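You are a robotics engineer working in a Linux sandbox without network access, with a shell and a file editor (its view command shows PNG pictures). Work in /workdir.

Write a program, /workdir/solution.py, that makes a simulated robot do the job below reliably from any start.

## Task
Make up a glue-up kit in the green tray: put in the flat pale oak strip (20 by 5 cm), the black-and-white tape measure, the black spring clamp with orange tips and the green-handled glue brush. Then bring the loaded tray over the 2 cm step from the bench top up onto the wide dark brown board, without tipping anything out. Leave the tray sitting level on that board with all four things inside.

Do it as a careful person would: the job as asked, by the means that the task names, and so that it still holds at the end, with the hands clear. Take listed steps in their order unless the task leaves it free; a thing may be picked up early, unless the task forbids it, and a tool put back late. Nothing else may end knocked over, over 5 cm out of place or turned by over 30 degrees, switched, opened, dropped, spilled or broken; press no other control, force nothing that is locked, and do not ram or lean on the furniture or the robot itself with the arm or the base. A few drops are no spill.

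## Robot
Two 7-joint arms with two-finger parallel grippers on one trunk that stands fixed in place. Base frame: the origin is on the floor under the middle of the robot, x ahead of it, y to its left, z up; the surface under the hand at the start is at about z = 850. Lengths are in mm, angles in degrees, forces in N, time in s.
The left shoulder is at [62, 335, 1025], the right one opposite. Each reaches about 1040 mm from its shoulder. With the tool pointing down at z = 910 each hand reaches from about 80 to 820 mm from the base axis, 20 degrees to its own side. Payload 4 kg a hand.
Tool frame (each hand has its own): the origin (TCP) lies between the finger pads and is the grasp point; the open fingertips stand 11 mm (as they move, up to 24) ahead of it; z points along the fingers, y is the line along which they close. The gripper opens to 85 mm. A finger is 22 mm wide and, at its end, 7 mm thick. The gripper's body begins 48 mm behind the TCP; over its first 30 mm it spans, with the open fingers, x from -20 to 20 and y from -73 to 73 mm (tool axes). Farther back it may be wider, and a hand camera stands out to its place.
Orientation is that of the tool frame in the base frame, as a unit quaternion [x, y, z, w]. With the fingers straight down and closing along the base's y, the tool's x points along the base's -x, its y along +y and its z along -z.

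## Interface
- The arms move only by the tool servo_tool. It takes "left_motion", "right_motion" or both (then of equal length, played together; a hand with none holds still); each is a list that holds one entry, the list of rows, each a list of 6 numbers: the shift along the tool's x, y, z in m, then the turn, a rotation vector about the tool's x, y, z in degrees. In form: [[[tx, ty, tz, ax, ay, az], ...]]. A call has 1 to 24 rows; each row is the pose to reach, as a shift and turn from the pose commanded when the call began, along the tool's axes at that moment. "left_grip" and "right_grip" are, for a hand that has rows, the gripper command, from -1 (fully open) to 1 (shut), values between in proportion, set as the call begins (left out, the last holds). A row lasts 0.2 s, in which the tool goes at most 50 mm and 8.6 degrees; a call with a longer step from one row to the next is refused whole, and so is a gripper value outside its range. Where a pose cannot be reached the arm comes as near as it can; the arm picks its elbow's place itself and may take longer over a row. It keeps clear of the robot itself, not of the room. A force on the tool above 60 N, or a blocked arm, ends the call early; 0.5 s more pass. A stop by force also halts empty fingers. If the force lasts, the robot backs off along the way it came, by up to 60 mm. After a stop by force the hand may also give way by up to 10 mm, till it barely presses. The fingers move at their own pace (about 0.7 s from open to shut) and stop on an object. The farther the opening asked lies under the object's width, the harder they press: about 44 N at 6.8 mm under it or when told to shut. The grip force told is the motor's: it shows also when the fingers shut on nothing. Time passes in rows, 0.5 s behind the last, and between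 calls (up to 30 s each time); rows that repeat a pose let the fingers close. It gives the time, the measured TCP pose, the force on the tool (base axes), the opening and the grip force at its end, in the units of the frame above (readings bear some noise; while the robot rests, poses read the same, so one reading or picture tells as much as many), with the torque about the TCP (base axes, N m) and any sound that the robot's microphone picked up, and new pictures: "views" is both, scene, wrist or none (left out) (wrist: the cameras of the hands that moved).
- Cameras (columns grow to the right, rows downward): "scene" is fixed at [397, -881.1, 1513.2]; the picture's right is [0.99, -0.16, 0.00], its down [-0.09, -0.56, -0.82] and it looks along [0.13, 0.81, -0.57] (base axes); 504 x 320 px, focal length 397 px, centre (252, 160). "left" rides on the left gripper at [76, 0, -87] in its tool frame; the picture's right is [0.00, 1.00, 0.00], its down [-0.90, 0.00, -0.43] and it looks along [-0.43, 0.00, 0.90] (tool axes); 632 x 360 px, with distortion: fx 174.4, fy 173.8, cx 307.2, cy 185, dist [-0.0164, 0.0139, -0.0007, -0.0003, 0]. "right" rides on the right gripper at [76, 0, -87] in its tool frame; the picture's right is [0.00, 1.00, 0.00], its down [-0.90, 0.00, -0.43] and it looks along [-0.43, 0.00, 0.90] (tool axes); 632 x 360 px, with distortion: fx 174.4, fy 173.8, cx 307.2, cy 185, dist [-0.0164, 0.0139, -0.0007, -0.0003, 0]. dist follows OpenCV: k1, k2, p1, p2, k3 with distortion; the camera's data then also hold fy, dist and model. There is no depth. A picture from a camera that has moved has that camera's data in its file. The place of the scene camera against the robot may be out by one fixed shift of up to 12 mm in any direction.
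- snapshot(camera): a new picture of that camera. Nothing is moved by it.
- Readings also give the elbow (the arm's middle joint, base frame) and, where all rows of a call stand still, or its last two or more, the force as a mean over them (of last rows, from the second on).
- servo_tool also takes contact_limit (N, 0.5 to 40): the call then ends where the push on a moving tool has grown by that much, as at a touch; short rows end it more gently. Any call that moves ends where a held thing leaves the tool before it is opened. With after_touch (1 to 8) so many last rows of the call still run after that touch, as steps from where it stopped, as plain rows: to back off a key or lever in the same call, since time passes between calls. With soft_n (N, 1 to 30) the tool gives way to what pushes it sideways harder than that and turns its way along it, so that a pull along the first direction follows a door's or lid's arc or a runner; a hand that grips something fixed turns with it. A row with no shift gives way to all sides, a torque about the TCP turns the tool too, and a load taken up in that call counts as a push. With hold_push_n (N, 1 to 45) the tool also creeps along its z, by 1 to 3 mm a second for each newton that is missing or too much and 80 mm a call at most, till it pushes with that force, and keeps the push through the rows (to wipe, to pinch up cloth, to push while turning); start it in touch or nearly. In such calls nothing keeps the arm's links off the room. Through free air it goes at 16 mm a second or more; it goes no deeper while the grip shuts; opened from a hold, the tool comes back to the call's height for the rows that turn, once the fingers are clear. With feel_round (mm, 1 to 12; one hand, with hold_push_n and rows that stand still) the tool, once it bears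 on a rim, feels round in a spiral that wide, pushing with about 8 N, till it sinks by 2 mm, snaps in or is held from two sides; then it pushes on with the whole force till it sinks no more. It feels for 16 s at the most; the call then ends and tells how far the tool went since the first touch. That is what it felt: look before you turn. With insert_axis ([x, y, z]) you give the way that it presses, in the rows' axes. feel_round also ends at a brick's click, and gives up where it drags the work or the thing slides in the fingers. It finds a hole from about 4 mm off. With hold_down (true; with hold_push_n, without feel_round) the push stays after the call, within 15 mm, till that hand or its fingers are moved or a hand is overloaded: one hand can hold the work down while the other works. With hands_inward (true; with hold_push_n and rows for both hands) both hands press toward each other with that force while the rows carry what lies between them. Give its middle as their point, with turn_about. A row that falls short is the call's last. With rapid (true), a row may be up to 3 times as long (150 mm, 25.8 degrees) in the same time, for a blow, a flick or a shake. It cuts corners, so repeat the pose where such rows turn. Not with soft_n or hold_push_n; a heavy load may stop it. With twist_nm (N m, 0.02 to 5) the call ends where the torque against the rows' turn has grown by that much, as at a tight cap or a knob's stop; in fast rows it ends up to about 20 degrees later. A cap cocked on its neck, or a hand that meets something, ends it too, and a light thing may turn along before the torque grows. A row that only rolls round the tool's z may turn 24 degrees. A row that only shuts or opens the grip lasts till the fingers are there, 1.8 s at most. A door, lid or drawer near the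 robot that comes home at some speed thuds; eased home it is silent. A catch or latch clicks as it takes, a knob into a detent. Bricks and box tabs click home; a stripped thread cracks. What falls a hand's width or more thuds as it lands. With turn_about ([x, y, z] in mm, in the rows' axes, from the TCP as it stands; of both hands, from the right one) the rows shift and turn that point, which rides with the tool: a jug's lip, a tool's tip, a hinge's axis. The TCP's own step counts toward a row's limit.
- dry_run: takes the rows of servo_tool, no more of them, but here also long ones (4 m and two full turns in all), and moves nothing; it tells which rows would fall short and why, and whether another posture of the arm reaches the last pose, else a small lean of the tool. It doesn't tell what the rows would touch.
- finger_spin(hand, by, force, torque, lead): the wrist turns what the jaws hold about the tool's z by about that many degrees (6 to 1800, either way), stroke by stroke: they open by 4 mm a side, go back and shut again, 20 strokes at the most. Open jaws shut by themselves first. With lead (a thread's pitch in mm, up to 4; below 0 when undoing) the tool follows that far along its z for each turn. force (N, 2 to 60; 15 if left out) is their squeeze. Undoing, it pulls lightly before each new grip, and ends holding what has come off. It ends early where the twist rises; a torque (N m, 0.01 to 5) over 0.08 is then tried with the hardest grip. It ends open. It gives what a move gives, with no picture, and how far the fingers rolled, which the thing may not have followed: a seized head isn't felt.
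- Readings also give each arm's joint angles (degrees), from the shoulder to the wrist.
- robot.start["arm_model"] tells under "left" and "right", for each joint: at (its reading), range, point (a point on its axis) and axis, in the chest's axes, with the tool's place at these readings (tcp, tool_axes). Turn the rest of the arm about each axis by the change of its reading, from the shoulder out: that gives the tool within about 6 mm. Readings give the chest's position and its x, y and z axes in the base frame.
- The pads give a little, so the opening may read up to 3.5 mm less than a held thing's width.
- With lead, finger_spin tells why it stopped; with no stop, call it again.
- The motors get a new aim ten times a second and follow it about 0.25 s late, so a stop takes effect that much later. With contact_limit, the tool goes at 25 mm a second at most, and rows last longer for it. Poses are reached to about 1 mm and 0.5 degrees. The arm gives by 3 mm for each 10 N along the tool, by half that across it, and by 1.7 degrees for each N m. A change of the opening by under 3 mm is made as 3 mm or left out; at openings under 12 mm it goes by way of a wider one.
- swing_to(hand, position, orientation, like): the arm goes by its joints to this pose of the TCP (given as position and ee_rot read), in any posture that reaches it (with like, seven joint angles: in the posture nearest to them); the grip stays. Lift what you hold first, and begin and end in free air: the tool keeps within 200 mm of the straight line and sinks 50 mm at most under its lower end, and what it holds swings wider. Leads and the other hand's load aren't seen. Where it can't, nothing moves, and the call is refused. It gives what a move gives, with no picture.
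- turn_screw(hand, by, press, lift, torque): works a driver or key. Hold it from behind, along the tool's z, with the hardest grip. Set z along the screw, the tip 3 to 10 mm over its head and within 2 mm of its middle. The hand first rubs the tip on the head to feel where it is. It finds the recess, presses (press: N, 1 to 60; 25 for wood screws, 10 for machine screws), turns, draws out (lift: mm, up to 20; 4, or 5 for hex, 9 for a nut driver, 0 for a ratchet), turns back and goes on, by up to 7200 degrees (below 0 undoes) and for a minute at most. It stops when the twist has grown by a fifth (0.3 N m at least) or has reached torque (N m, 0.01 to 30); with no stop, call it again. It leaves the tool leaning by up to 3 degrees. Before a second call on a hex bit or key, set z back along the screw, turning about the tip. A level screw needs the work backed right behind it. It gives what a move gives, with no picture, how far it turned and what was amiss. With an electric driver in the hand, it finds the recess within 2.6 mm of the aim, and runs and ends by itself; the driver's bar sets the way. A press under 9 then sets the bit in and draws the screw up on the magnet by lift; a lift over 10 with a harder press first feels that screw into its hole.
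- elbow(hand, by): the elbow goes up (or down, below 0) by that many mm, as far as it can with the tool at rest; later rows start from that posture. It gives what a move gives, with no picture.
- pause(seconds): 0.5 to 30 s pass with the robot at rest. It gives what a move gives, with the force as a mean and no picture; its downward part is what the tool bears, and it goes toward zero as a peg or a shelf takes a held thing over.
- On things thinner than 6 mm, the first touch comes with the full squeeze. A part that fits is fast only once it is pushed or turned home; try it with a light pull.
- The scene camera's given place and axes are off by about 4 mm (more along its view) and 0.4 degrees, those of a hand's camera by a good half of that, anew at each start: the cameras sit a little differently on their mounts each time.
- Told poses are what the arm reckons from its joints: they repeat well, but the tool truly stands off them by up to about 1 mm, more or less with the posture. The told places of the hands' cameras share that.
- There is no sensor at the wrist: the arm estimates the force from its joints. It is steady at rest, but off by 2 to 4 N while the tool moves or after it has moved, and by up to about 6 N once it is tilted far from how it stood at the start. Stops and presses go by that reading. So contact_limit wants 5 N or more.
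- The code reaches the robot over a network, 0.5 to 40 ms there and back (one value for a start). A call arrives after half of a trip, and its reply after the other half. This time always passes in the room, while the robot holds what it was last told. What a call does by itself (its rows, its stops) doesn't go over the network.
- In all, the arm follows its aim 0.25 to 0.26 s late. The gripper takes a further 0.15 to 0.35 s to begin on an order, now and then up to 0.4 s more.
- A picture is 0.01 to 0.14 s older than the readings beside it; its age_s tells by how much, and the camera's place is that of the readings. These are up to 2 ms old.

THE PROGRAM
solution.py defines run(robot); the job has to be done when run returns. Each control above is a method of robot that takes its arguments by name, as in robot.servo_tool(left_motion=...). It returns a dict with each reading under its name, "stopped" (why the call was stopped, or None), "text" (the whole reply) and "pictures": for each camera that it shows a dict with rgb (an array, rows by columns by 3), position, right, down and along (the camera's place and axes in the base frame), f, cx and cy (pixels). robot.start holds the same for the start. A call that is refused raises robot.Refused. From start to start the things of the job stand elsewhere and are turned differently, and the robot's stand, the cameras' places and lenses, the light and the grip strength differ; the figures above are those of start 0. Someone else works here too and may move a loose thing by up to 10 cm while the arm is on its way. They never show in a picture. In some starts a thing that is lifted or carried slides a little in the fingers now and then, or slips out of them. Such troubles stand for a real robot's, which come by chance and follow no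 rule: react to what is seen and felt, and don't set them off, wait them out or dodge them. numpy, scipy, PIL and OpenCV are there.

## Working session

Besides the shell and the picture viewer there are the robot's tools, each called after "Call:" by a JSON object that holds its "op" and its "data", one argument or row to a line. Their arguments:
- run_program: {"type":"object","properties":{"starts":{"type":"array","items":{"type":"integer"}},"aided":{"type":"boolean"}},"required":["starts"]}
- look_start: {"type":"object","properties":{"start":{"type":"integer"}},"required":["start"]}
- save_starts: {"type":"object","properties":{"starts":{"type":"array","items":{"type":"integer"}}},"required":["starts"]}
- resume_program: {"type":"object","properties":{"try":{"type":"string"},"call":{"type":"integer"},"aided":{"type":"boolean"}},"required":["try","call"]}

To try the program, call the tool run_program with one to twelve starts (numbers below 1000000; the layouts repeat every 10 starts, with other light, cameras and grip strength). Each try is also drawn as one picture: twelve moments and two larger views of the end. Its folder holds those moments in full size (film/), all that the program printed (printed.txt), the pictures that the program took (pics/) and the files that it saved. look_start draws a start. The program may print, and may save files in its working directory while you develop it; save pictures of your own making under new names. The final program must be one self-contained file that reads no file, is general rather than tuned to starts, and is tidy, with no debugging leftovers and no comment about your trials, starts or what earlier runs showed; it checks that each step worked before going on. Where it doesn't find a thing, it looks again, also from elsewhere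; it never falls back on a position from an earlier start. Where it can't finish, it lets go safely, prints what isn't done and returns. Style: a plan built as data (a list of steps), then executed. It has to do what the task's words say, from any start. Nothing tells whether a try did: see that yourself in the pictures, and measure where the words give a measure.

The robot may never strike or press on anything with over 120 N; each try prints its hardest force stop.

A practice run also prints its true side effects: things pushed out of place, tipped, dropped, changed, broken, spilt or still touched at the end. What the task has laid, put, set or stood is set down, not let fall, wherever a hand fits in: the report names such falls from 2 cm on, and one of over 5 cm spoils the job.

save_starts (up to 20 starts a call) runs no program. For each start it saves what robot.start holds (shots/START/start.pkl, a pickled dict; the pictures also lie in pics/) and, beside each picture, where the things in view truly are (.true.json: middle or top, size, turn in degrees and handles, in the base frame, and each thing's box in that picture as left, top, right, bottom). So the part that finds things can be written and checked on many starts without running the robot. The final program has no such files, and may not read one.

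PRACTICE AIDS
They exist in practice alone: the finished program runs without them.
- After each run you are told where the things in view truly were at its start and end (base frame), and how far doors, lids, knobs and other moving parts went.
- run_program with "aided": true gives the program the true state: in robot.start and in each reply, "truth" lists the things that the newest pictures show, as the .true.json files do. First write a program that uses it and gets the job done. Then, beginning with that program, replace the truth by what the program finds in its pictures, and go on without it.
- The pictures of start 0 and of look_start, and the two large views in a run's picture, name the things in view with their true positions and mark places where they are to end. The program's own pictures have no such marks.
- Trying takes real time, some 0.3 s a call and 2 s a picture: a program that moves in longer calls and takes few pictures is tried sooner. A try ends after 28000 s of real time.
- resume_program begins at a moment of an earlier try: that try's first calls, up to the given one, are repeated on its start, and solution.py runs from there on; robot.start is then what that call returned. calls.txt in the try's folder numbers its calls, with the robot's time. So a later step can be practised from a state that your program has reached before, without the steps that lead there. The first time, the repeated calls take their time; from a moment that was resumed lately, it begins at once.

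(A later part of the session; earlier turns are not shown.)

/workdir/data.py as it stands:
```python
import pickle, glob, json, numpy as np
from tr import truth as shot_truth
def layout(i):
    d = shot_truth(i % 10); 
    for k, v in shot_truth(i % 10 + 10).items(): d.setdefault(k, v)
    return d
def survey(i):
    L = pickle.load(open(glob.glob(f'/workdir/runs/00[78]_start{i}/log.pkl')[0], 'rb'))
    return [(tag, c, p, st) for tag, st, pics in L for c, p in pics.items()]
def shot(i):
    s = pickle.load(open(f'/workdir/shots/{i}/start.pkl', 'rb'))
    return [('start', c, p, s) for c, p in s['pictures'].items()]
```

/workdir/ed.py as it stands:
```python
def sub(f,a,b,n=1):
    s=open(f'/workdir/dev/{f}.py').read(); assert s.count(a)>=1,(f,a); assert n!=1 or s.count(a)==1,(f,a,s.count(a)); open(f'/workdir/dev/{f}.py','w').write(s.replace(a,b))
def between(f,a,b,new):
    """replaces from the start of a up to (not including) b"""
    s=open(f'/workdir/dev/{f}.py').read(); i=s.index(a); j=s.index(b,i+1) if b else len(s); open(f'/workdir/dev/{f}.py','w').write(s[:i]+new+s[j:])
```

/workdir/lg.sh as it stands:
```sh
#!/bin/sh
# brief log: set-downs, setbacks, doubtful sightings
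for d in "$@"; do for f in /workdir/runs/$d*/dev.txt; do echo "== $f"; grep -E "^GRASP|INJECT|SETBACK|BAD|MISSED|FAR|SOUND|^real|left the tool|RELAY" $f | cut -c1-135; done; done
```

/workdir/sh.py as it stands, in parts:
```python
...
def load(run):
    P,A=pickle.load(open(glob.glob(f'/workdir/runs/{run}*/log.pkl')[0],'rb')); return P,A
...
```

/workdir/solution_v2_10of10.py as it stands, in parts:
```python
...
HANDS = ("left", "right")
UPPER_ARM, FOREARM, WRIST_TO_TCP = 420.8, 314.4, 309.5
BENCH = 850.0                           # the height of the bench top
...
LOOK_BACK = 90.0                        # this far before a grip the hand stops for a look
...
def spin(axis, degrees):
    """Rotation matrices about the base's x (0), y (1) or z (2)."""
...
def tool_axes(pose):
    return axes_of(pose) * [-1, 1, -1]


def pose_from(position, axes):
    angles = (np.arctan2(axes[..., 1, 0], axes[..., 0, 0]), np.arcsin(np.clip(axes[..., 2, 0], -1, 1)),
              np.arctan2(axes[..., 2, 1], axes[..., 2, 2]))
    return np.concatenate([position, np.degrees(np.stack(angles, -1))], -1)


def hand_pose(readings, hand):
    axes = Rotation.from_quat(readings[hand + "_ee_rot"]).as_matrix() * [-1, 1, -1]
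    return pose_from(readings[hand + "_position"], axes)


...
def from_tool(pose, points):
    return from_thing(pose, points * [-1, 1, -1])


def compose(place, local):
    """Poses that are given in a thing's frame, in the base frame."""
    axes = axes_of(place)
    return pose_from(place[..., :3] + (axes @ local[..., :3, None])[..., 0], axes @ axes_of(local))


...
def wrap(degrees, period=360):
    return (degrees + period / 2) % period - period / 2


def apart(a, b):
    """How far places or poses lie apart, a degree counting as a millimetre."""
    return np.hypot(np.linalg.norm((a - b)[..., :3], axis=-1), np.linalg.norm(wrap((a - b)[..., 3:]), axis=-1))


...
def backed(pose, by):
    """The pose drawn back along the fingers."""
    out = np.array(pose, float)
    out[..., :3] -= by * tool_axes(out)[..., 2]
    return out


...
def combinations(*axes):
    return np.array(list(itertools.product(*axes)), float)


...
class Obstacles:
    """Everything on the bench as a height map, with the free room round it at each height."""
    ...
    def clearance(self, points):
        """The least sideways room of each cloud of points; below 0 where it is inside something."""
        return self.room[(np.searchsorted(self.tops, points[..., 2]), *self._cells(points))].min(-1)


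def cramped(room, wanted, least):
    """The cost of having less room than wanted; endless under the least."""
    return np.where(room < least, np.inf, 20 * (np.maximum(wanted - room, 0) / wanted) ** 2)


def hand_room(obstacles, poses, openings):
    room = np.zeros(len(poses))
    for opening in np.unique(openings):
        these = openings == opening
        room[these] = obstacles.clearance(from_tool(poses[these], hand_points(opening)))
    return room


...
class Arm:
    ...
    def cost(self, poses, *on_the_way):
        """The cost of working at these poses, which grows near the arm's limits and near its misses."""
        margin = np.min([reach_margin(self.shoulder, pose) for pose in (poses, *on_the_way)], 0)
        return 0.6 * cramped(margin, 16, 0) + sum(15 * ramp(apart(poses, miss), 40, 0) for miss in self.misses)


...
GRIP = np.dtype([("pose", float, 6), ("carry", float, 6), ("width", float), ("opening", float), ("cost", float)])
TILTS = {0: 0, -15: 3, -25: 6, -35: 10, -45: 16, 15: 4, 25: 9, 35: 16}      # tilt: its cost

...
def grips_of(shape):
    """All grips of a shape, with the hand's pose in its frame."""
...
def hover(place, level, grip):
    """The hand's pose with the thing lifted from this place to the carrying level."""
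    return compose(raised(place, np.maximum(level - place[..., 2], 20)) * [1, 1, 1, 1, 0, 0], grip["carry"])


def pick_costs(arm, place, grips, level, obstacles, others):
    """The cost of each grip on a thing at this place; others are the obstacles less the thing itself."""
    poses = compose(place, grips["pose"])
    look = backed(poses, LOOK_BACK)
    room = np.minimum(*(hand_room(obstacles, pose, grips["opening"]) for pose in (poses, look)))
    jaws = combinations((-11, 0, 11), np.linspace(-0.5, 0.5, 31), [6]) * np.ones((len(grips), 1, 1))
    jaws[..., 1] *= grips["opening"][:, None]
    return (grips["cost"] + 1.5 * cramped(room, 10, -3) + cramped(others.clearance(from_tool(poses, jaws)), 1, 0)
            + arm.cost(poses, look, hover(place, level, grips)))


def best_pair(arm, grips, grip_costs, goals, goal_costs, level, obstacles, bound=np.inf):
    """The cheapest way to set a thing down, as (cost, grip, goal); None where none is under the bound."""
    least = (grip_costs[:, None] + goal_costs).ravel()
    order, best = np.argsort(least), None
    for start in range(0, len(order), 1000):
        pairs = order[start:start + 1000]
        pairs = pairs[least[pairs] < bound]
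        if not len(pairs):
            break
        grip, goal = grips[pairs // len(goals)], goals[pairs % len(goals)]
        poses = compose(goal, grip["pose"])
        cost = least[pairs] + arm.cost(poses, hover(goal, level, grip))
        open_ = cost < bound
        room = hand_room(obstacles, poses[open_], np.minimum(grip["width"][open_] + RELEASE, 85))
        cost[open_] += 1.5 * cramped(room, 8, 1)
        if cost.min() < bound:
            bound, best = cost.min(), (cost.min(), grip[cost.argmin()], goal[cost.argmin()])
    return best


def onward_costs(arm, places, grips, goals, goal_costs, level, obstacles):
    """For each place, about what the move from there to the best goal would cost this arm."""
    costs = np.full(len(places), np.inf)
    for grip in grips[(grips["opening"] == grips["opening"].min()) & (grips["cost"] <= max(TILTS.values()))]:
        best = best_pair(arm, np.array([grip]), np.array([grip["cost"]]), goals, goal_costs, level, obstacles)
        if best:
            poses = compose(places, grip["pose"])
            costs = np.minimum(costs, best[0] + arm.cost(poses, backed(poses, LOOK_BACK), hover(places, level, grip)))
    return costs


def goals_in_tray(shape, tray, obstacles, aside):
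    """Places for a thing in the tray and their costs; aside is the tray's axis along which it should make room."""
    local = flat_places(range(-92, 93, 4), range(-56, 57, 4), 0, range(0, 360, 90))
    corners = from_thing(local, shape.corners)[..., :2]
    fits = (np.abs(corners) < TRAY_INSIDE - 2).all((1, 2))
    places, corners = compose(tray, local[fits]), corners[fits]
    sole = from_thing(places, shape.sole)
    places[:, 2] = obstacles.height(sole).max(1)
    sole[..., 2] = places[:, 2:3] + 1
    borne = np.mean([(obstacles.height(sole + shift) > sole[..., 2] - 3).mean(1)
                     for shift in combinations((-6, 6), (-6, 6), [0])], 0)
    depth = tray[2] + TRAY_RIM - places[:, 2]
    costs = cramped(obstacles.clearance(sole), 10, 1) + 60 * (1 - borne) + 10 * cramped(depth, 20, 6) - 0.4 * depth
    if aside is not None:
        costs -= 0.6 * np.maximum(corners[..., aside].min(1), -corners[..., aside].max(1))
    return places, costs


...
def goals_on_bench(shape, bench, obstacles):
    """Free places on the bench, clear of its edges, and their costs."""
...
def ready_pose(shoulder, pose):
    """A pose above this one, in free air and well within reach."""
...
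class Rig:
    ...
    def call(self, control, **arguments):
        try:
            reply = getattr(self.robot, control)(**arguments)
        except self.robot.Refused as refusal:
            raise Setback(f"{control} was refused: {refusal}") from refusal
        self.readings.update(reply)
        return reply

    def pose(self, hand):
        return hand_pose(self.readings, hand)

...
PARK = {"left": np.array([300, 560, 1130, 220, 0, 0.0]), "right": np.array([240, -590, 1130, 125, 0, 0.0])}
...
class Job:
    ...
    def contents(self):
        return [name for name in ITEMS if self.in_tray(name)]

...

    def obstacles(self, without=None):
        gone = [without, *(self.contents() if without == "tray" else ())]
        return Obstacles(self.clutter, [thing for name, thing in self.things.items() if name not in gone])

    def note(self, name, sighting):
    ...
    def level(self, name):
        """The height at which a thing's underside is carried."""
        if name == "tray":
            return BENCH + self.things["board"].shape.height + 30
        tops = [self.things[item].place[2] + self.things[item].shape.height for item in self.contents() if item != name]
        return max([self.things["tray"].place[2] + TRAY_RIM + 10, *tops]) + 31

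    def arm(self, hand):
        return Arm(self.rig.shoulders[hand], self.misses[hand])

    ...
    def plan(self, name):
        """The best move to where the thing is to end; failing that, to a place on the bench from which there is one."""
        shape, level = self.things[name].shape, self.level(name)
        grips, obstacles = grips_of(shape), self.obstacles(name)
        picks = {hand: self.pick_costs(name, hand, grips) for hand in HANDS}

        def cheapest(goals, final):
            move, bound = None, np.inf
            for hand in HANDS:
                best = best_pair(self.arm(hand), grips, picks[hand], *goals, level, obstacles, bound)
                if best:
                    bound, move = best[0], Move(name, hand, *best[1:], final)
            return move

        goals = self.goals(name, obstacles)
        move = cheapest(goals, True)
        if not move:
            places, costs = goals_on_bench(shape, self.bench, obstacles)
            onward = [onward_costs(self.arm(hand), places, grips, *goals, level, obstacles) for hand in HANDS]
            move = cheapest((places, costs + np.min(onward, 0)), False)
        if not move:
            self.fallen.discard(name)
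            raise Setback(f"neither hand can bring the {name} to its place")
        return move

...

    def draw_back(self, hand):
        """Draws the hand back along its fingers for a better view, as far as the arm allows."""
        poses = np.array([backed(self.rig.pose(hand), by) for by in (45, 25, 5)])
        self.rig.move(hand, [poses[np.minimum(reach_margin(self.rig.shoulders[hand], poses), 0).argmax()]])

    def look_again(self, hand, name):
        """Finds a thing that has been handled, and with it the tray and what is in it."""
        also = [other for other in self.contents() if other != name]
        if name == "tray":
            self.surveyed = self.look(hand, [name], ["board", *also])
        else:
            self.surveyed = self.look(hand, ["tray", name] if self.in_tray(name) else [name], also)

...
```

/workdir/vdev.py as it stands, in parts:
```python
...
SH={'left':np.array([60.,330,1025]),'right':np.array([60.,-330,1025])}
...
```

```bash
cd /workdir && ./lg.sh 025_start202 025_start205; grep -n -B9 -A4 "fell short" runs/025_start205/dev.txt | cut -c1-170
```

```text
== /workdir/runs/025_start202/dev.txt
GRASP strip right grip -3.4,0.0,26,180,-15 open 62 goal 611,-357,854,-32 
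  #23 t59.3 servo r 626,95,959,-175,-15,0.0 m42 gap 12.2 F -0.9,0.9,1.1 J 48,22,-9.5,72,-29  STOP  the held thing left the tool; the co
SETBACK in grasp stopped in row 8 (right hand): the held thing left the tool; the commanded pose is now the measured one
GRASP strip right grip -18,0.0,26,180,-15 open 72 goal 624,-337,854,-32 
GRASP tape right grip 0.0,0.0,47,180,0.0 open 54 goal 671,-401,854,-121 
    locate tape MISSED 0 at 681,-141,850,27 q0.41 s1.9 moved 0 err 1.9,2.6,0.0,5.1
GRASP clamp right grip 19,0.0,26,180,0.0 open 79 goal 584,-347,854,-31 
  #105 t211.5 servo r 305,-134,976,111,0.2,-0.1 m48 gap 3.1 F 0.0,0.7,-2.0 J 99,116,-46,92,-43  STOP  the held thing left the tool; the
SETBACK in carry stopped in row 9 (right hand): the held thing left the tool; the commanded pose is now the measured one
GRASP clamp right grip 19,0.0,26,180,0.0 open 79 goal 580,-346,854,-32 
GRASP brush right grip -5.0,0.0,27,180,0.0 open 38 goal 645,-305,872,-31 
SETBACK in grasp a finger met something on the way to the brush
GRASP brush right grip -5.0,0.0,27,0.0,0.0 open 38 goal 641,-300,872,148 
  #175 t357.4 servo r 422,148,923,132,-0.1,-0.0 m41 gap 0.0 F 0.5,0.3,-1.2 J 70,39,-28,78,-84  STOP  the held thing left the tool; the 
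SETBACK in grasp stopped in row 5 (right hand): the held thing left the tool; the commanded pose is now the measured one
GRASP brush right grip -5.0,0.0,27,0.0,0.0 open 38 goal 646,-308,872,-32 
GRASP tray right grip 0.0,78,38,0.0,0.0 open 15 goal 373,228,850,150 RELAY
CARRY tray right grip 0.0,78,38,0.0,0.0 open 15 goal 373,228,850,150 RELAY
  #225 t465.8 servo r 495,-379,940,168,-0.3,-4.3 m46 gap 0.0 F 0.0,-0.9,-0.8 J -14,-6.0,-2.2,58,-2.8  STOP  the held thing left the too
SETBACK in carry stopped in row 7 (right hand): the held thing left the tool; the commanded pose is now the measured one
GRASP tray right grip 0.0,78,38,0.0,0.0 open 15 goal 613,-252,850,120 RELAY
CARRY tray right grip 0.0,78,38,0.0,0.0 open 15 goal 613,-252,850,120 RELAY
SET_DOWN tray right grip 0.0,78,38,0.0,0.0 open 15 goal 613,-252,850,120 RELAY
    locate board ok 0 at 960,-158,850,89 q0.63 s1.0 moved 8 err -3.2,-10,0.0,-0.5 BAD
GRASP tray right grip -12,78,39,180,-45 open 25 goal 950,-158,872,65 
    locate board ok 0 at 963,-158,850,88 q0.54 s0.6 moved 3 err -3.2,-13,0.0,-1.4 BAD
    locate tape ok 0 at 920,-221,876,145 q0.36 s1.0 moved 11 err 8.8,6.9,-0.5,-11 BAD
    locate tray ok 0 at 964,-155,872,64 q0.73 s1.0 moved 10 err 4.6,-8.8,0.0,-0.5 BAD
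real 874 cpu 112
== /workdir/runs/025_start205/dev.txt
GRASP strip left grip 0.0,0.0,24,0.0,0.0 open 72 goal 391,-189,854,106 
GRASP tape right grip 0.0,0.0,47,180,0.0 open 54 goal 387,-275,854,16 
    locate tape MISSED 0 at 586,-69,850,51 q0.47 s1.5 moved 0 err 0.6,-1.9,0.0,-1.9
GRASP clamp left grip 19,0.0,26,0.0,0.0 open 79 goal 355,-174,854,105 
GRASP brush left grip -5.0,0.0,27,0.0,0.0 open 38 goal 427,-176,872,105 
    locate brush ok 0 at 339,259,850,216 q0.72 s0.4 moved 80 err -5.6,-9.4,0.0,2.9 BAD
SETBACK in grasp the brush is not between the fingers as planned
GRASP brush left grip -5.0,0.0,27,180,0.0 open 38 goal 427,-174,872,-75 
  #129 t246.8 servo l 380,28,979,73,-0.2,0.1 m48 gap 16.0 F 0.9,1.3,0.4 J 175,94,47,84,21   FAR inhand 4.5,0.3,-5.7,0.5 tilt 1 
SETBACK in carry the left hand fell short
CARRY brush left grip -5.0,0.0,27,180,0.0 open 38 goal 377,67,850,240 RELAY
SET_DOWN brush left grip -5.0,0.0,27,180,0.0 open 38 goal 377,67,850,240 RELAY
GRASP brush left grip -5.0,0.0,27,180,0.0 open 38 goal 426,-175,872,-75 
  #163 t311.2 servo l 381,69,925,61,-0.2,-0.1 m43 gap 0.0 F -0.1,-0.1,-0.1 J 6.0,-48,25,59,56  STOP  the held thing left the tool; the 
SETBACK in grasp stopped in row 5 (left hand): the held thing left the tool; the commanded pose is now the measured one
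GRASP brush left grip -5.0,0.0,27,180,0.0 open 38 goal 427,-175,872,-75 
    locate tape ok 0 at 387,-274,854,6.2 q0.39 s1.5 moved 3 err -0.4,-0.3,-0.5,-9.8 BAD
GRASP tray right grip 17,78,40,180,-15 open 15 goal 844,-207,872,74 
  #220 t415.0 servo r 773,-168,925,-105,-15,0.9 m9 gap 3.0 F 0.3,-1.0,-7.0 J 175,94,68,93,53 limit  FAR inhand -1.6,0.6,-2.8,0.2 tilt 1
SETBACK in set_down the right hand fell short
  #222 t417.1 servo r 772,-168,936,-105,-16,0.6 m7 gap 3.0 F 0.2,-1.4,-7.9 J 175,95,66,94,54   FAR inhand -2.1,0.3,-4.3,0.3 tilt 1 
CARRY tray right grip 17,78,40,180,-15 open 15 goal 623,-167,850,60 RELAY
SET_DOWN tray right grip 17,78,40,180,-15 open 15 goal 623,-167,850,60 RELAY
    locate tape ok 0 at 567,-225,854,-38 q0.44 s3.7 moved 1 err 1.1,-0.0,-0.5,-8.3 BAD
GRASP tray right grip 17,78,40,0.0,15 open 15 goal 844,-206,872,75 
real 795 cpu 89
183-  #123 t233.8 servo l 348,252,946,33,0.0,0.1 m34 gap 38.0 F 0.4,0.4,1.6 J 127,86,36,65,89     
184-  #124 t237.1 servo l 348,252,878,33,0.0,0.0 m27 gap 38.0 F 0.2,0.3,0.2 J 137,100,46,54,81 limit    
185-  #125 snap left pic42
186-  #126 snap scene pic43
187-    locate brush ok 0 at 341,248,850,214 q0.51 s1.3 moved 3 err -1.7,0.6,0.0,0.7
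188-  #127 t238.9 servo l 348,252,877,33,0.1,-0.0 m26 gap 16.0 F 0.1,0.2,0.4 J 137,100,46,54,81     
189-  #128 t241.2 servo l 349,253,978,33,-0.2,-0.2 m34 gap 16.0 F 0.1,-0.7,0.6 J 123,81,33,70,91    inhand 3.8,-0.4,-1.2,-0.2 tilt 0 
190-CARRY brush left grip -5.0,0.0,27,180,0.0 open 38 goal 427,-174,872,-75 
191-  #129 t246.8 servo l 380,28,979,73,-0.2,0.1 m48 gap 16.0 F 0.9,1.3,0.4 J 175,94,47,84,21   FAR inhand 4.5,0.3,-5.7,0.5 tilt 1 
192:SETBACK in carry the left hand fell short
193-RECOVER
194-  #130 t247.9 servo l 381,28,979,73,-0.2,0.1 m48 gap 16.0 F 1.0,1.1,0.4 J 175,94,47,84,21    inhand 4.7,0.3,-4.7,0.5 tilt 1 
195-  #131 t248.8 servo l 381,28,979,73,-0.2,0.1 m48 gap 16.0 F 0.9,1.0,0.4 J 175,94,47,84,21    inhand 4.7,0.3,-5.7,0.5 tilt 1 
196-CARRY brush left grip -5.0,0.0,27,180,0.0 open 38 goal 377,67,850,240 RELAY
--
318-  #214 t406.0 servo r 539,-183,941,-89,-15,5.1 m41 gap 3.0 F -0.2,-1.5,-8.3 J 154,130,16,52,66    inhand -2.1,3.0,-7.9,0.3 tilt 4 
319-  #215 t409.9 servo r 770,-169,940,-105,-15,4.5 m24 gap 3.0 F -0.6,-4.0,-8.7 J 175,133,31,80,56    inhand -2.0,2.0,-6.8,-0.3 tilt 3 
320-  #216 t411.4 servo r 770,-170,945,-105,-15,4.4 m22 gap 3.0 F -1.0,-1.5,-8.2 J 175,133,31,81,56    inhand -1.4,2.0,-6.7,-0.3 tilt 3 
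321-  #217 snap right pic70
322-  #218 snap scene pic71
323-    locate board ok 0 at 846,-203,850,75 q0.48 s0.4 moved 4 err -5.7,2.1,0.0,-0.1
324-SET_DOWN tray right grip 17,78,40,180,-15 open 15 goal 846,-203,872,75 
325-  #219 t413.0 servo r 773,-165,942,-104,-15,4.6 m21 gap 3.0 F -0.3,-1.3,-6.8 J 176,133,31,81,57    inhand -1.4,2.4,-6.9,0.3 tilt 3 
326-  #220 t415.0 servo r 773,-168,925,-105,-15,0.9 m9 gap 3.0 F 0.3,-1.0,-7.0 J 175,94,68,93,53 limit  FAR inhand -1.6,0.6,-2.8,0.2 tilt 1 
327:SETBACK in set_down the right hand fell short
328-RECOVER
329-  #221 t416.1 servo r 773,-168,926,-105,-15,1.0 m9 gap 3.0 F 0.3,-0.9,-7.1 J 175,94,68,93,53    inhand -1.6,0.7,-3.5,0.2 tilt 1 
330-  #222 t417.1 servo r 772,-168,936,-105,-16,0.6 m7 gap 3.0 F 0.2,-1.4,-7.9 J 175,95,66,94,54   FAR inhand -2.1,0.3,-4.3,0.3 tilt 1 
331-CARRY tray right grip 17,78,40,180,-15 open 15 goal 623,-167,850,60 RELAY
```

```bash
cd /workdir && ls runs/024_start202/pics | head -8; ls runs/024_start202/pics | wc -l; cat runs/024_start202/pics/$(ls runs/024_start202/pics | grep json | sed -n 10p) | head -40; cat sh.py; cat t4.py | head -70
```

```text
000_left.json
000_left.png
000_right.json
000_right.png
000_scene.json
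000_scene.png
003_left.json
003_left.png
228
{"position": [828.2, -828.0, 1574.4], "right": [0.9614, 0.275, 0.0], "down": [0.1806, -0.6312, -0.7543], "along": [-0.2075, 0.7252, -0.6566], "f": 411.1, "cx": 252.0, "cy": 160.0, "age_s": 0.034}from vdev import *
import sys
def load(run):
    P,A=pickle.load(open(glob.glob(f'/workdir/runs/{run}*/log.pkl')[0],'rb')); return P,A
if __name__=='__main__':
    P,A=load(sys.argv[1]); ims=[cv2.resize(P[int(k)][2]['rgb'][:,:,::-1],(632,360)) for k in sys.argv[2:]]
    while len(ims)%3 and len(ims)>3: ims.append(ims[0]*0)
    cv2.imwrite('v/a.png',np.vstack([np.hstack(ims[i:i+3]) for i in range(0,len(ims),3)]))
# offline planning with a stand-in robot that reaches every pose
from vdev import *
import sys, vdev
store=pickle.load(open('v/store.pkl','rb'))
class Fake:
    shoulders=SH
    def __init__(s): s.p={h:PARK[h].copy() for h in HANDS}; s.g={h:85 for h in HANDS}; s.width=None; s.notes=[]
    def pose(s,h): p=s.p[h].copy(); p[3]=wrap(p[3]); return p
    def gap(s,h): return s.g[h]
    def grip(s,h,o): s.g[h]=min(85,o) if o>0 or s.width is None else s.width
    def swing(s,h,p):
        m=reach_margin(SH[h],p)
        if m<0: s.notes.append(f'swing{m:.0f}')
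        s.p[h]=np.array(p,float)
    def move(s,h,way,step=34,touch=None):
        way=np.array([s.p[h],*way],float); way[:,3]=np.unwrap(way[:,3],period=360)
        if touch and abs(way[-1][2]-s.goalz+22)<1e-6: way[-1][2]+=22
        m=reach_margin(SH[h],subdivide(way,20,5)).min()
        if m<-1: s.notes.append(f'move{m:.0f}{h[0]}{way[0].round()[:5]}{way[-1].round()[:5]}')
        s.p[h]=way[-1]; return False
class Sim(Job):
    def __init__(s,i,jit=None):
        A,H,T=store[i]; s.rig=Fake(); s.rig.goalz=0; s.bench,s.clutter=A,H; s.things={n:Sighting(SHAPES[n][k],flat(*p)) for n,(k,p) in T.items()}
        s.surveyed=True; s.reviewed=False; s.out=set(); s.held=None; s.misses={h:[] for h in HANDS}; s.trying=None; s.fallen=set(); s.txt=[]
    def look(s,*a): return True
    def review(s): s.park_all(); s.reviewed=True
    def grasp(s,m):
        s.rig.width=m.grip['width']; th=s.things[m.name]; O=s.obstacles()
        p=compose(th.place,m.grip['pose']); s.room=hand_room(O,p[None],np.array([m.grip['opening']]))[0]; s.m0=reach_margin(SH[m.hand],p); super().grasp(m); s.rig.width=None
    def set_down(s,m):
        p=compose(m.goal,m.grip['pose']); s.rig.goalz=p[2]; g=m.grip['pose']; O=s.obstacles(m.name)
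        ref=s.things['board' if m.name=='tray' else 'tray'].place
        I=lambda x:','.join(f'{v:.0f}' for v in x)
        s.txt.append(f"{m.name:5} {m.hand[0]} g({I(g[[0,1,3,4]])}) o{m.grip['opening']-m.grip['width']:.0f} r{s.room:.0f} m{s.m0:.0f}/{reach_margin(SH[m.hand],p):.0f} ->{'' if m.final else 'RELAY'}({I(relative(ref,m.goal) [:4] if m.final else m.goal[:4])}) r{hand_room(O,p[None],np.array([m.grip['width']+8]))[0]:.0f}/{O.clearance(from_thing(raised(m.goal,1),s.things[m.name].shape.sole)):.0f} {' '.join(s.rig.notes)}"); s.rig.notes=[]
        super().set_down(m)
    def push_aside(s,n):
        super().push_aside(n); t=s.things['tray'].place; l=relative(t,s.things[n].place); a=ASIDE[n][0]; l[a]=np.sign(l[a])*(51 if a else 82); s.things[n].place=compose(t,l); s.rig.notes.append('pushed '+n)
ROUTES=[]
_route=vdev.route
def _r(sh,a,b,bulk,O,sag,bench):
    t0=time.time(); w=_route(sh,a,b,bulk,O,sag,bench)
    if w is not None and sag>12:
        P=subdivide(w,10,4); ROUTES.append((w,bulk,O)); JOB.rig.notes.append(f"[room{O.clearance(raised(from_tool(P,bulk),-sag)).min():.0f} up{w[:,2].max()-max(a[2],b[2]):.0f} turn{w[-1,3]-w[0,3]:.0f} {time.time()-t0:.1f}s]") if apart(a,b)>30 else 0
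    return w
vdev.route=_r
def picture():
    im=None
    for w,bulk,O in ROUTES:
        if im is None: im=np.stack([np.clip((O.heights-850)*3,0,255)]*3,-1).astype(np.uint8); k=0
        if apart(w[0],w[-1])<30: continue
        c=[(0,255,255),(255,255,255),(0,128,255),(0,255,0),(255,128,0),(255,0,255)][k%6]; k+=1
        cv2.polylines(im,[((w[:,:2]-MAP_ORIGIN)/2).astype(np.int32)],False,c,2)
    ROUTES.clear(); return cv2.resize(im[::-1][70:-60],None,fx=.62,fy=.62,interpolation=cv2.INTER_AREA)
def go(job):
    global JOB; JOB=job
    tried=collections.Counter()
    while (step:=next((st for st in PLAN if not st.done(job)),None)) and tried[step]<3:
        tried[step]+=1
        try: (job.review() if step.act is Job.review else step.act(job))
        except Setback as e: job.txt.append('SETBACK '+step.text+' '+str(e)); break
if __name__=='__main__':
  for i in map(int,sys.argv[1:]):
    t0=time.time(); job=Sim(i)
    if os.environ.get('LYING'): job.things['tape']=Sighting(SHAPES['tape'][1],job.things['tape'].place)
    pass; go(job); print(i,f'{time.time()-t0:.0f}s'); print('\n'.join('   '+t for t in job.txt),flush=True); cv2.imwrite(f'v/r{i}.png',picture())
```

```bash
cd /workdir && grep -E "^  #.* (servo|swing)" runs/025_start205/dev.txt | awk '$1~/#(11[5-9]|12[0-9]|20[0-9]|21[0-6])$/' | sed -E 's/ gap.* J / J /; s/ +inhand.*//' ; python3 - <<'EOF'
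import pickle
s=pickle.load(open('/workdir/shots/0/start.pkl','rb'))
for h in('left','right'):
    m=s['arm_model'][h]
    for j in (m['joints'] if isinstance(m,dict) and 'joints' in m else m): print(h,j)
EOF
```

```text
  #116 t213.6 swing r 240,-590,1130,125,0.1,-0.1 m25 J -48,7.6,-0.1,89,0.9     
  #118 t229.8 swing l 345,253,1100,31,0.1,-0.0 m31 J 115,66,26,92,98     
  #119 t231.3 servo l 345,253,1100,31,0.1,-0.0 m31 J 115,66,26,92,98     
  #120 t232.7 servo l 344,254,967,31,0.0,0.1 m32 J 124,82,34,69,92     
  #123 t233.8 servo l 348,252,946,33,0.0,0.1 m34 J 127,86,36,65,89     
  #124 t237.1 servo l 348,252,878,33,0.0,0.0 m27 J 137,100,46,54,81 limit    
  #127 t238.9 servo l 348,252,877,33,0.1,-0.0 m26 J 137,100,46,54,81     
  #128 t241.2 servo l 349,253,978,33,-0.2,-0.2 m34 J 123,81,33,70,91
  #129 t246.8 servo l 380,28,979,73,-0.2,0.1 m48 J 175,94,47,84,21   FAR
  #200 t377.9 servo l 398,-132,1100,105,-0.1,-0.4 m14 J 44,-29,19,101,12     
  #201 t382.5 swing l 300,560,1131,-140,0.1,-0.0 m25 J -38,6.7,-0.3,89,4.3     
  #202 t389.2 swing r 314,-222,1100,-75,-15,-0.1 m30 J 85,61,-0.3,81,80     
  #203 t390.7 servo r 314,-222,1100,-75,-15,-0.1 m30 J 85,61,-0.3,81,80     
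  #204 t392.1 servo r 313,-224,978,-75,-15,0.0 m49 J 100,86,-3.6,58,93     
  #205 t392.9 servo r 315,-222,977,-75,-15,0.2 m49 J 102,87,-3.8,58,93     
  #208 t394.0 servo r 307,-216,958,-75,-15,-0.1 m45 J 108,93,-3.7,54,92     
  #209 t397.3 servo r 304,-198,890,-75,-15,-0.1 m29 J 135,114,6.4,37,81 limit    
  #212 t399.2 servo r 304,-198,890,-75,-15,0.0 m29 J 135,114,6.4,37,81     
  #213 t402.1 servo r 302,-200,943,-74,-15,4.6 m36 J 101,84,-7.2,45,94
  #214 t406.0 servo r 539,-183,941,-89,-15,5.1 m41 J 154,130,16,52,66
  #215 t409.9 servo r 770,-169,940,-105,-15,4.5 m24 J 175,133,31,80,56
  #216 t411.4 servo r 770,-170,945,-105,-15,4.4 m22 J 175,133,31,81,56
left at
left range
left point
left axis
left slides
left tcp
left tool_axes
right at
right range
right point
right axis
right slides
right tcp
right tool_axes
```

```bash
cd /workdir && python3 - <<'EOF'
import glob,re
# calls at which joint 1 first goes past 110 degrees, with what it reached before the next swing
for f in sorted(glob.glob('runs/0[12][0-9]_*/dev.txt')):
    if int(f[5:8])<13: continue
    out=[];cur=None;act='';last={}
    for l in open(f):
        if re.match('[A-Z]',l): act=' '.join(l.split()[:2])
        m=re.match(r'\s+#(\d+) t\S+ (servo|swing) (.) (\S+) m(\S+) .* J (\S+)',l)
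        if not m: continue
        J=list(map(float,m[6].split(',')))
        if m[2]=='swing':
            if cur: out.append(cur); cur=None
        elif abs(J[0])>110:
            if not cur: cur=[m[1],act,m[3],m[4],J[0]]
            cur[4]=max(cur[4],J[0],key=abs)
    for c in out: print(f[5:-8],*c)
EOF
```

```text
013_start50 282 APPROACH strip l 286,10,1100,-122,-0.3,0.0 111.0
013_start53 175 GRASP tray r 549,-306,896,-161,-45,-0.0 122.0
013_start53 200 GRASP tray r 553,-313,896,-160,-45,-0.2 120.0
013_start59 85 GRASP clamp l 293,160,975,53,-0.1,-0.1 111.0
016_start60 103 CARRY clamp l 437,-174,976,-0.8,-0.3,-0.1 -120.0
016_start68 147 GRASP tray r 299,-152,891,-88,-25,0.2 175.0
025_start202 132 CARRY clamp r 596,-356,978,148,-0.3,0.2 -163.0
025_start202 265 APPROACH tray r 587,-356,954,-60,-45,-0.1 175.0
025_start205 119 APPROACH brush l 345,253,1100,31,0.1,-0.0 175.0
025_start205 209 GRASP tray r 304,-198,890,-75,-15,-0.1 176.0
```

```bash
cd /workdir && cat vdev.py | head -30; cat > t14.py <<'EOF'
from vdev import *
def arm_lines(shoulder, pose):
    line = pose[..., :3] - WRIST_TO_TCP * tool_axes(pose)[..., 2] - shoulder
    span = np.linalg.norm(line, axis=-1, keepdims=True)
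    ahead = line / span
    above = [0, 0, 1] - ahead[..., 2:] * ahead
    above /= np.linalg.norm(above, axis=-1, keepdims=True) + 1e-9
    cos = np.clip((span ** 2 + FOREARM ** 2 - UPPER_ARM ** 2) / (2 * span * FOREARM), -1, 1)
    return line, cos * ahead - np.sqrt(1 - cos ** 2) * above
def posture(shoulder, pose):
    line, forearm = arm_lines(shoulder, pose)
    bearing = math.degrees(math.atan2(line[1], line[0]))
    upper, lower = (math.degrees(math.atan2(*(link @ spin(2, bearing))[::2])) for link in (line - FOREARM * forearm, forearm))
    a,b,c = Rotation.from_matrix((spin(2, bearing) @ spin(1, lower)).T @ tool_axes(pose)).as_euler("ZYZ", degrees=True)
    return np.array([bearing, upper, 0, lower - upper, a,b,c])
n=0
for r in ('025_start202','025_start205','025_start209'):
    P,A=pickle.load(open(f'runs/{r}/log.pkl','rb'))
    seen=set()
    for p in P:
        h=p[1]
        if h=='scene': continue
        R=p[3]; J=np.array(R[h+'_joint angles']); po=hand_pose(R,h)
        k=tuple((po/60).round())
        if abs(J[2])<12 and k not in seen and abs(J[4])>10:
            seen.add(k); print(h[0],po.round(),J.round(),posture(SH[h],po).round())
EOF
python3 t14.py | tail -16; ls runs/024_start205/pics | grep -E "^1[34]" | tr '\n' ' '
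```

```text
from data import *
import os,time
for f in ('p0_head','p1_geom','p2_view','p3_find','p4_plan','p5_job'):
    if os.path.exists(f'/workdir/dev/{f}.py'): exec(open(f'/workdir/dev/{f}.py').read())
SH={'left':np.array([60.,330,1025]),'right':np.array([60.,-330,1025])}
def mk(V):
    vs=[View(p,robot_bulk(st,SH)) for tag,c,p,st in V]; A=bench_area(vs)
    for v in vs: v.confine(A); v.area=A
    return vs
def false(v):
    im=np.zeros(v.tone.shape,np.float32)
    for k,c in dict(green=(0,255,0),brown=(160,0,160),orange=(0,0,255),grey=(160,100,60),white=(95,155,195),pencil=(0,128,128),oak=(0,110,110)).items():
        im+=v.colour(k)[...,None]*np.float32(c)
    im=im*(0.35+0.65*v.clear[...,None])+ (1-v.clear[...,None])*np.float32([0,0,50])
    return np.clip(im,0,255).astype(np.uint8)
NAMES={'tray':'green order tray','board':'short walnut board','cup':'pencil cup','strip':'oak offcut','tape':'tape measure','clamp':'spring clamp','brush':'glue brush'}
def true_place(n,t):
    p=flat(*t['centre'][:2],t['foot_top_z'][0],t['yaw'])
    if n=='clamp': p=compose(p,flat(0,-21.5,0)); p[2]=t['centre'][2]-12
    return p
def err(n,s,t):
    d=relative(true_place(n,t),s.place); d[3]=wrap(d[3],s.shape.period); return d
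134_left.json 134_left.png 135_scene.json 135_scene.png 142_right.json 142_right.png 143_scene.json 143_scene.png 146_right.json 146_right.png 147_scene.json 147_scene.png 
```

```bash
cd /workdir && sed -i 's/abs(J\[2\])<12 and k not in seen and abs(J\[4\])>10/abs(J[2])<25 and k not in seen and (abs(po[4])>10)/' t14.py && python3 t14.py | awk 'NR%2==0' | head -18;  ls runs/024_start205/pics | grep json | tail -14 | tr '\n' ' '
```

```text
l [ 660.  301. 1100. -180.  -25.    0.] [ 5. 22.  2. 75.  0. 58. -3.] [ -3.  22.   0.  75.   2.  59. 176.]
r [ 680. -230. 1100.  180.  -25.   -0.] [17. 26. 10. 68. -1. 62. -9.] [  11.   26.    0.   68.   -5.   62. -167.]
r [ 628.   95.  875. -175.  -15.    0.] [ 49.  55.  22.  53. -11.  61. -29.] [  41.   55.    0.   53.  -10.   61. -140.]
r [ 680. -230. 1100. -180.  -25.    0.] [18. 26. 11. 68. -1. 61. -9.] [  12.   26.    0.   68.   -6.   61. -167.]
l [ 340.  280. 1100.  180.  -25.   -0.] [ 13. -22.  -3. 118.   7.  60. -18.] [-19. -22.   0. 118.   9.  60. 158.]
r [ 370. -200. 1100. -180.  -25.    0.] [  4. -13. -24. 112.   8.  58. -31.] [  36.  -12.    0.  112.  -17.   60. -138.]
l [ 340.  280. 1100. -180.  -25.    0.] [ 14. -22.  -2. 118.   7.  60. -18.] [-18. -22.   0. 118.   9.  60. 159.]
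r [ 680. -231. 1099.  180.  -25.   -0.] [17. 26. 10. 68. -1. 62. -9.] [  11.   26.    0.   68.   -5.   62. -167.]
l [ 340.  280. 1099. -180.  -25.    0.] [ 14. -22.  -2. 118.   7.  60. -19.] [-18. -22.   0. 118.   9.  60. 159.]
r [ 370. -200. 1100. -180.  -25.    0.] [  5. -13. -23. 112.   8.  58. -31.] [  36.  -12.    0.  112.  -17.   60. -138.]
r [ 444. -273.  984. -153.   15.   -0.] [17. 25.  8. 89.  1. 81. 18.] [ 11.  25.   0.  88.  -4.  81. 165.]
142_right.json 143_scene.json 146_right.json 147_scene.json 154_right.json 155_scene.json 161_right.json 162_scene.json 171_right.json 173_right.json 176_left.json 178_left.json 181_scene.json 182_scene.json 
```

```bash
cd /workdir && cat > dev/e11.py <<'EOF'
import sys; sys.path.insert(0,'/workdir')
from ed import *
between('p1_geom','def reach_margin(','    bend = np.degrees','''def arm_lines(shoulder, pose):
    """The line from the shoulder to the wrist at these poses, and the forearm's direction with the elbow up."""
    line = backed(pose, WRIST_TO_TCP)[..., :3] - shoulder
    span = np.linalg.norm(line, axis=-1, keepdims=True)
    ahead = line / span
    above = [0, 0, 1] - ahead[..., 2:] * ahead
    above /= np.linalg.norm(above, axis=-1, keepdims=True) + 1e-9
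    cos = np.clip((span ** 2 + FOREARM ** 2 - UPPER_ARM ** 2) / (2 * span * FOREARM), -1, 1)
    return line, cos * ahead - np.sqrt(1 - cos ** 2) * above


def posture(shoulder, pose):
    """The joint angles with which the arm, elbow up, reaches this pose; the two arms mirror each other."""
    line, forearm = arm_lines(shoulder, pose)
    bearing, side = math.degrees(math.atan2(line[1], line[0])), math.copysign(1, shoulder[1])
    upper, lower = (math.degrees(math.atan2(x, z)) for x, _, z in [line - FOREARM * forearm, forearm] @ spin(2, bearing))
    wrist = (spin(2, bearing) @ spin(1, lower)).T @ tool_axes(pose)
    turn, bend, twist = Rotation.from_matrix(wrist).as_euler("ZYZ", degrees=True).tolist()
    return [-side * bearing, upper, 0, wrap(lower - upper), side * turn, bend, side * wrap(twist + 180)]


def reach_margin(shoulder, pose):
    """How far (mm or degrees) the arm, elbow up, stays from its limits at these poses."""
    pose = np.asarray(pose, float)
    line, forearm = arm_lines(shoulder, pose)
    span, forearm = np.linalg.norm(line, axis=-1), (forearm[..., None, :] @ tool_axes(pose))[..., 0, :]
''')
between('p5_job','''        x, y, _ = pose[:3] - self.shoulders[hand]''','''        if reply["stopped"]:''','''        reply = self.call("swing_to", hand=hand, position=pose[:3].tolist(), like=posture(self.shoulders[hand], pose),
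                          orientation=Rotation.from_matrix(tool_axes(pose)).as_quat().tolist())
''')
EOF
python3 dev/e11.py && cat > t15.py <<'EOF'
from vdev import *
s=pickle.load(open('/workdir/shots/0/start.pkl','rb'))
ch=np.array(s['chest position'])
def fk(h,J):
    m=s['arm_model'][h]; p=np.array(m['tcp'],float); R=np.array(m['tool_axes'],float).T
    for k in range(6,-1,-1):
        r=Rotation.from_rotvec(np.array(m['axis'][k])*np.radians(J[k]-m['at'][k])).as_matrix(); c=np.array(m['point'][k])
        p=c+r@(p-c); R=r@R
    return p+ch,R
print(s['arm_model']['left']['range'])
rng=np.random.default_rng(0)
for h in HANDS:
    E=[]
    while len(E)<200:
        po=np.array([rng.uniform(250,900),rng.uniform(-500,500),rng.uniform(880,1100),rng.uniform(-180,180),rng.uniform(-45,35),0])
        if reach_margin(SH[h],po)<0: continue
        J=posture(SH[h],po); p,R=fk(h,J)
        E.append((np.linalg.norm(p-po[:3]),np.degrees(Rotation.from_matrix(R.T@tool_axes(po)).magnitude()),*np.abs(J)))
    print(h,np.max(E,0).round())
print(posture(SH['left'],PARK['left']),posture(SH['right'],PARK['right']))
EOF
python3 t15.py
```

```text
[[-175.0, 175.0], [-126.0, 126.0], [-175.0, 175.0], [2.0, 145.0], [-175.0, 175.0], [-117.0, 117.0], [-175.0, 175.0]]
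left [  1.   0.  66.  74.   0. 138. 110. 113. 165.]
right [  2.   0.  67.  67.   0. 137.  63. 114. 166.]
[-43.78112476486871, 2.4612878219713403, 0, 88.61613262342797, 0.0, 88.9225795546007, 3.781124764868707] [-55.30484646876604, 0.25745169121636163, 0, 90.88995324613745, -0.0, 88.85259506264616, 0.3048464687660726]
```

```bash
cd /workdir && cat > t16.py <<'EOF'
from vdev import *
import json
store=pickle.load(open('v/store.pkl','rb'))
def hp(f):
    j=json.load(open(f)); C=np.array([j['right'],j['down'],j['along']]).T
    M=np.array([[0,1,0],[-.9,0,-.43],[-.43,0,.9]]).T; M/=np.linalg.norm(M,axis=0)
    R=C@M.T; p=np.array(j['position'])-R@[76,0,-87]
    return pose_from(p,R*[-1,1,-1])
for n in (142,146,154,161): 
    po=hp(f'runs/024_start205/pics/{n}_right.json'); print(n,po.round(),reach_margin(SH['right'],po).round())
r=ready_pose(SH['right'],po); print(r.round(),reach_margin(SH['right'],r))
print(reach_margin(SH['right'],np.linspace(po,r,12)).round())
A,H,T=store[5]; print(A)
EOF
python3 t16.py
```

```text
142 [ 314. -233.  979.  -74.  -15.   -0.] 50.0
146 [ 306. -208.  891.  -75.  -15.    0.] 29.0
154 [ 768. -177.  944. -105.  -15.    5.] 28.0
161 [ 772. -176.  943. -106.  -15.    0.] 5.0
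[ 674. -197. 1100. -106.  -15.    0.] 18.45864884927026
[ 5.  9. 13. 17. 20. 22. 24. 23. 22. 21. 20. 18.]
[ 215. 1140. -450.  600.]
```

```bash
cd /workdir && python3 -c "
import cv2,numpy as np
a=[cv2.resize(cv2.imread(f'runs/024_start205/pics/{n}.png'),(632,360)) for n in ('161_right','162_scene')]
cv2.imwrite('v/a.png',np.hstack(a))"
```

```text
(no output)
```

View /workdir/v/a.png

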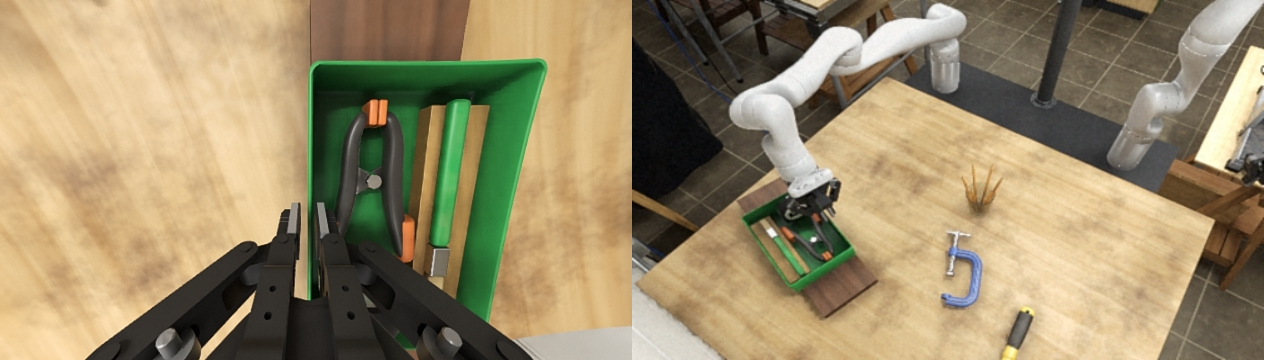

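```bash
cd /workdir && cat > dev/e12.py <<'EOF'
import sys; sys.path.insert(0,'/workdir')
from ed import *
between('p5_job','''    def draw_back(self, hand):''','''    def look_again''','''    def draw_back(self, hand):
        """Draws the hand back along its fingers, leaning it no more than the arm needs for that."""
        leans = combinations([0], [0], [0], [0], range(-12, 13, 4), range(-12, 13, 4))
        poses = backed(self.rig.pose(hand), 45) + leans
        ease = np.minimum(reach_margin(self.rig.shoulders[hand], poses), 2) - 0.05 * np.abs(leans).sum(1)
        self.rig.move(hand, [poses[ease.argmax()]])

''')
between('p4_plan','def pick_costs(','def best_pair(','''def grip_costs(place, grips, obstacles):
    """The cost of each grip on a thing at this place, as far as the room for the hand goes."""
    poses = compose(place, grips["pose"])
    room = np.minimum(*(hand_room(obstacles, pose, grips["opening"]) for pose in (poses, backed(poses, LOOK_BACK))))
    return grips["cost"] + 1.5 * cramped(room, 10, -3)


def lift_costs(arm, places, grips, level):
    """What it costs the arm to come up to a thing, grip it and lift it."""
    poses = compose(places, grips["pose"])
    return arm.cost(poses, backed(poses, LOOK_BACK), hover(places, level, grips))


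def pick_costs(arm, place, grips, level, obstacles, others):
    """The whole cost of each grip on a thing at this place; others are the obstacles less the thing itself."""
    jaws = combinations((-11, 0, 11), np.linspace(-0.5, 0.5, 31), [6]) * np.ones((len(grips), 1, 1))
    jaws[..., 1] *= grips["opening"][:, None]
    between_jaws = others.clearance(from_tool(compose(place, grips["pose"]), jaws))
    return grip_costs(place, grips, obstacles) + lift_costs(arm, place, grips, level) + cramped(between_jaws, 1, 0)


''')
sub('p4_plan','def best_pair(arm, grips, grip_costs, goals,','def best_pair(arm, grips, picks, goals,')
sub('p4_plan','''as (cost, grip, goal); None where none is under the bound."""
    least = (grip_costs[:, None] + goal_costs).ravel()''','''as (cost, grip, goal); None where none is under the bound.
    Picks are the costs of the grips."""
    least = (picks[:, None] + goal_costs).ravel()''')
between('p4_plan','def onward_costs(','def goals_in_tray(','''def onward_costs(arm, places, grips, picks, goals, goal_costs, level, obstacles):
    """For each place, about what the move from there to the best goal would cost this arm."""
    costs = np.full(len(places), np.inf)
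    for k in np.flatnonzero(grips["opening"] == grips["opening"].min()):
        best = best_pair(arm, grips[[k]], picks[[k]], goals, goal_costs, level, obstacles, costs.min() + 40)
        if best:
            costs = np.minimum(costs, best[0] + lift_costs(arm, places, grips[k], level) + DETOUR * apart(places, best[2]))
    return costs


''')
sub('p4_plan','''TILTS = {0''','''DETOUR = 0.05       # the cost of carrying a thing by a millimetre
TILTS = {0''')
sub('p5_job','''    def obstacles(self, without=None):
        gone = [without, *(self.contents() if without == "tray" else ())]
        return Obstacles(self.clutter, [thing for name, thing in self.things.items() if name not in gone])
''','''    def with_load(self, name):
        return [name, *(self.contents() if name == "tray" else ())]

    def obstacles(self, without=None):
        gone = self.with_load(without)
        return Obstacles(self.clutter, [thing for name, thing in self.things.items() if name not in gone])
''')
sub('p5_job','''        shape, level = self.things[name].shape, self.level(name)
        grips, obstacles = grips_of(shape), self.obstacles(name)
''','''        thing, level = self.things[name], self.level(name)
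        grips, obstacles = grips_of(thing.shape), self.obstacles(name)
''')
between('p5_job','''            places, costs = goals_on_bench(shape, self.bench, obstacles)''','''        if not move:
            self.fallen''','''            places, costs = goals_on_bench(thing.shape, self.bench, obstacles)
            alone = Obstacles(np.full_like(self.clutter, BENCH), [self.things[part] for part in self.with_load(name)])
            regrips = grip_costs(thing.place, grips, alone)
            onward = [onward_costs(self.arm(hand), places, grips, regrips, *goals, level, obstacles) for hand in HANDS]
            move = cheapest((places, costs + DETOUR * apart(places, thing.place) + np.min(onward, 0)), False)
''')
EOF
python3 dev/e12.py && time python3 t4.py 2 3 5 8 | cut -c1-200
```

```text
2 22s
   strip r g(-3,0,180,-15) o12 r4 m49/28 ->(-4,12,4,180) r6/12 [room50 up11 turn-37 3.2s]
   tape  r g(0,0,0,0) o22 r10 m35/38 ->(-76,-24,4,90) r8/15 pushed strip [room114 up0 turn34 0.0s]
   clamp r g(19,0,180,0) o22 r12 m17/50 ->(32,-24,4,180) r6/7 [room30 up0 turn70 4.1s]
   brush r g(-5,0,0,0) o22 r10 m39/51 ->(-4,44,22,-0) r8/15 [room42 up0 turn16 2.9s]
   tray  r g(12,-78,0,-45) o12 r4 m24/9 ->(0,10,22,156) r174/26 [room26 up0 turn97 5.1s]
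3 15s
   strip l g(3,0,0,-15) o22 r10 m45/42 ->(4,12,4,-0) r6/12 [room34 up1 turn4 2.9s]
   tape  l g(0,4,90,-25) o18 r8 m38/43 ->(-92,-16,4,-90) r10/8 pushed strip [room152 up0 turn-72 0.0s]
   clamp r g(19,0,180,0) o22 r13 m46/45 ->(8,-24,4,-0) r4/7 [room-3 up0 turn-29 3.4s]
   brush l g(-5,0,180,0) o22 r10 m30/33 ->(8,44,22,180) r8/12 [room36 up0 turn-140 3.0s]
   tray  r g(12,-78,0,-45) o12 r4 m31/19 ->(0,0,22,164) r196/44 [room44 up0 turn137 0.0s]
5 11s
   strip l g(0,0,0,0) o22 r10 m44/38 ->(0,12,4,0) r6/16 [room36 up0 turn16 2.8s]
   tape  r g(0,0,0,0) o22 r9 m18/36 ->(-76,-32,4,90) r8/10 pushed strip [room64 up0 turn137 0.0s]
   clamp l g(19,0,180,0) o22 r11 m28/45 ->(32,-24,4,180) r4/8 [room60 up0 turn-129 0.0s]
   brush l g(-5,0,0,0) o22 r10 m28/24 ->(-4,44,22,0) r8/16 [room44 up0 turn-103 2.9s]
   tray  r g(4,-78,0,-15) o22 r4 m43/19 ->(0,0,22,180) r198/190 [room129 up0 turn149 0.0s]
8 25s
   strip l g(0,0,180,0) o12 r4 m49/19 ->(8,-12,4,-0) r8/8 [room34 up0 turn87 3.2s]
   tape  r g(0,0,0,0) o22 r10 m17/37 ->(76,20,4,90) r8/12 pushed strip [room34 up0 turn125 2.6s]
   clamp r g(19,0,180,0) o22 r11 m35/28 ->(-32,24,4,180) r6/6 [room38 up0 turn-218 3.5s]
   brush l g(-5,0,180,0) o22 r10 m36/46 ->(4,-44,22,180) r10/16 [room32 up0 turn-94 3.3s]
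   tray  r g(-7,78,180,-25) o12 r6 m16/5 ->(0,0,22,-16) r198/106 [room15 up0 turn-19 5.5s]
real	1m13.025s
user	0m59.399s
sys	0m13.665s
```

```bash
cd /workdir && ls runs/024_start209/pics | grep json | sed 's/.json//' | tr '\n' ' '; grep -c . runs/024_start209/calls.txt; awk '{print $4}' runs/024_start209/calls.txt | cut -c1-2 | tr '\n' ' '
```

```text
000_left 000_right 000_scene 003_left 005_left 010_right 012_right 015_scene 021_left 022_scene 025_left 026_scene 036_left 038_left 042_right 045_right 047_scene 053_left 054_scene 057_left 058_scene 065_left 066_scene 073_left 074_scene 088_right 089_scene 095_right 096_scene 099_right 100_scene 104_right 105_scene 122_right 125_right 128_left 130_left 133_scene 138_right 139_scene 142_right 143_scene 147_right 148_scene 154_right 155_scene 162_left 163_scene 166_left 167_scene 173_left 174_scene 181_left 182_scene 187_left 188_scene 191_left 192_scene 197_left 198_scene 204_left 205_scene 211_right 212_scene 215_right 216_scene 223_right 224_scene 230_right 231_scene 235_scene 213
sw sn sw sn sw sw sn sw sn sw sn sw se se se sn sn se se sn sn se se se se se se sw sn sw sn sw sw sn sw sn sw sn sw se se se sn sn se se sn sn se se se se se sn sn se se se se se sn sn se sw sw se se se se se se se sn sn se sw se se sn sn se se sn sn se se se sn sn se se se se se se se se se se se se se sw sn sw sn sw sw sn sw sn sw sn sw se se sn sn se se sn sn se se se sn sn se se se se se sn sn se sw sw se se sn sn se se sn sn se se se se se sn sn se se se se se se sn sn se sw se se sn sn se se sn sn se se se se sn sn se se se se se sn sn se sw sw se se sn sn se se sn sn se se se se se se sn sn se se se se se sn sn se se sw sn 
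```

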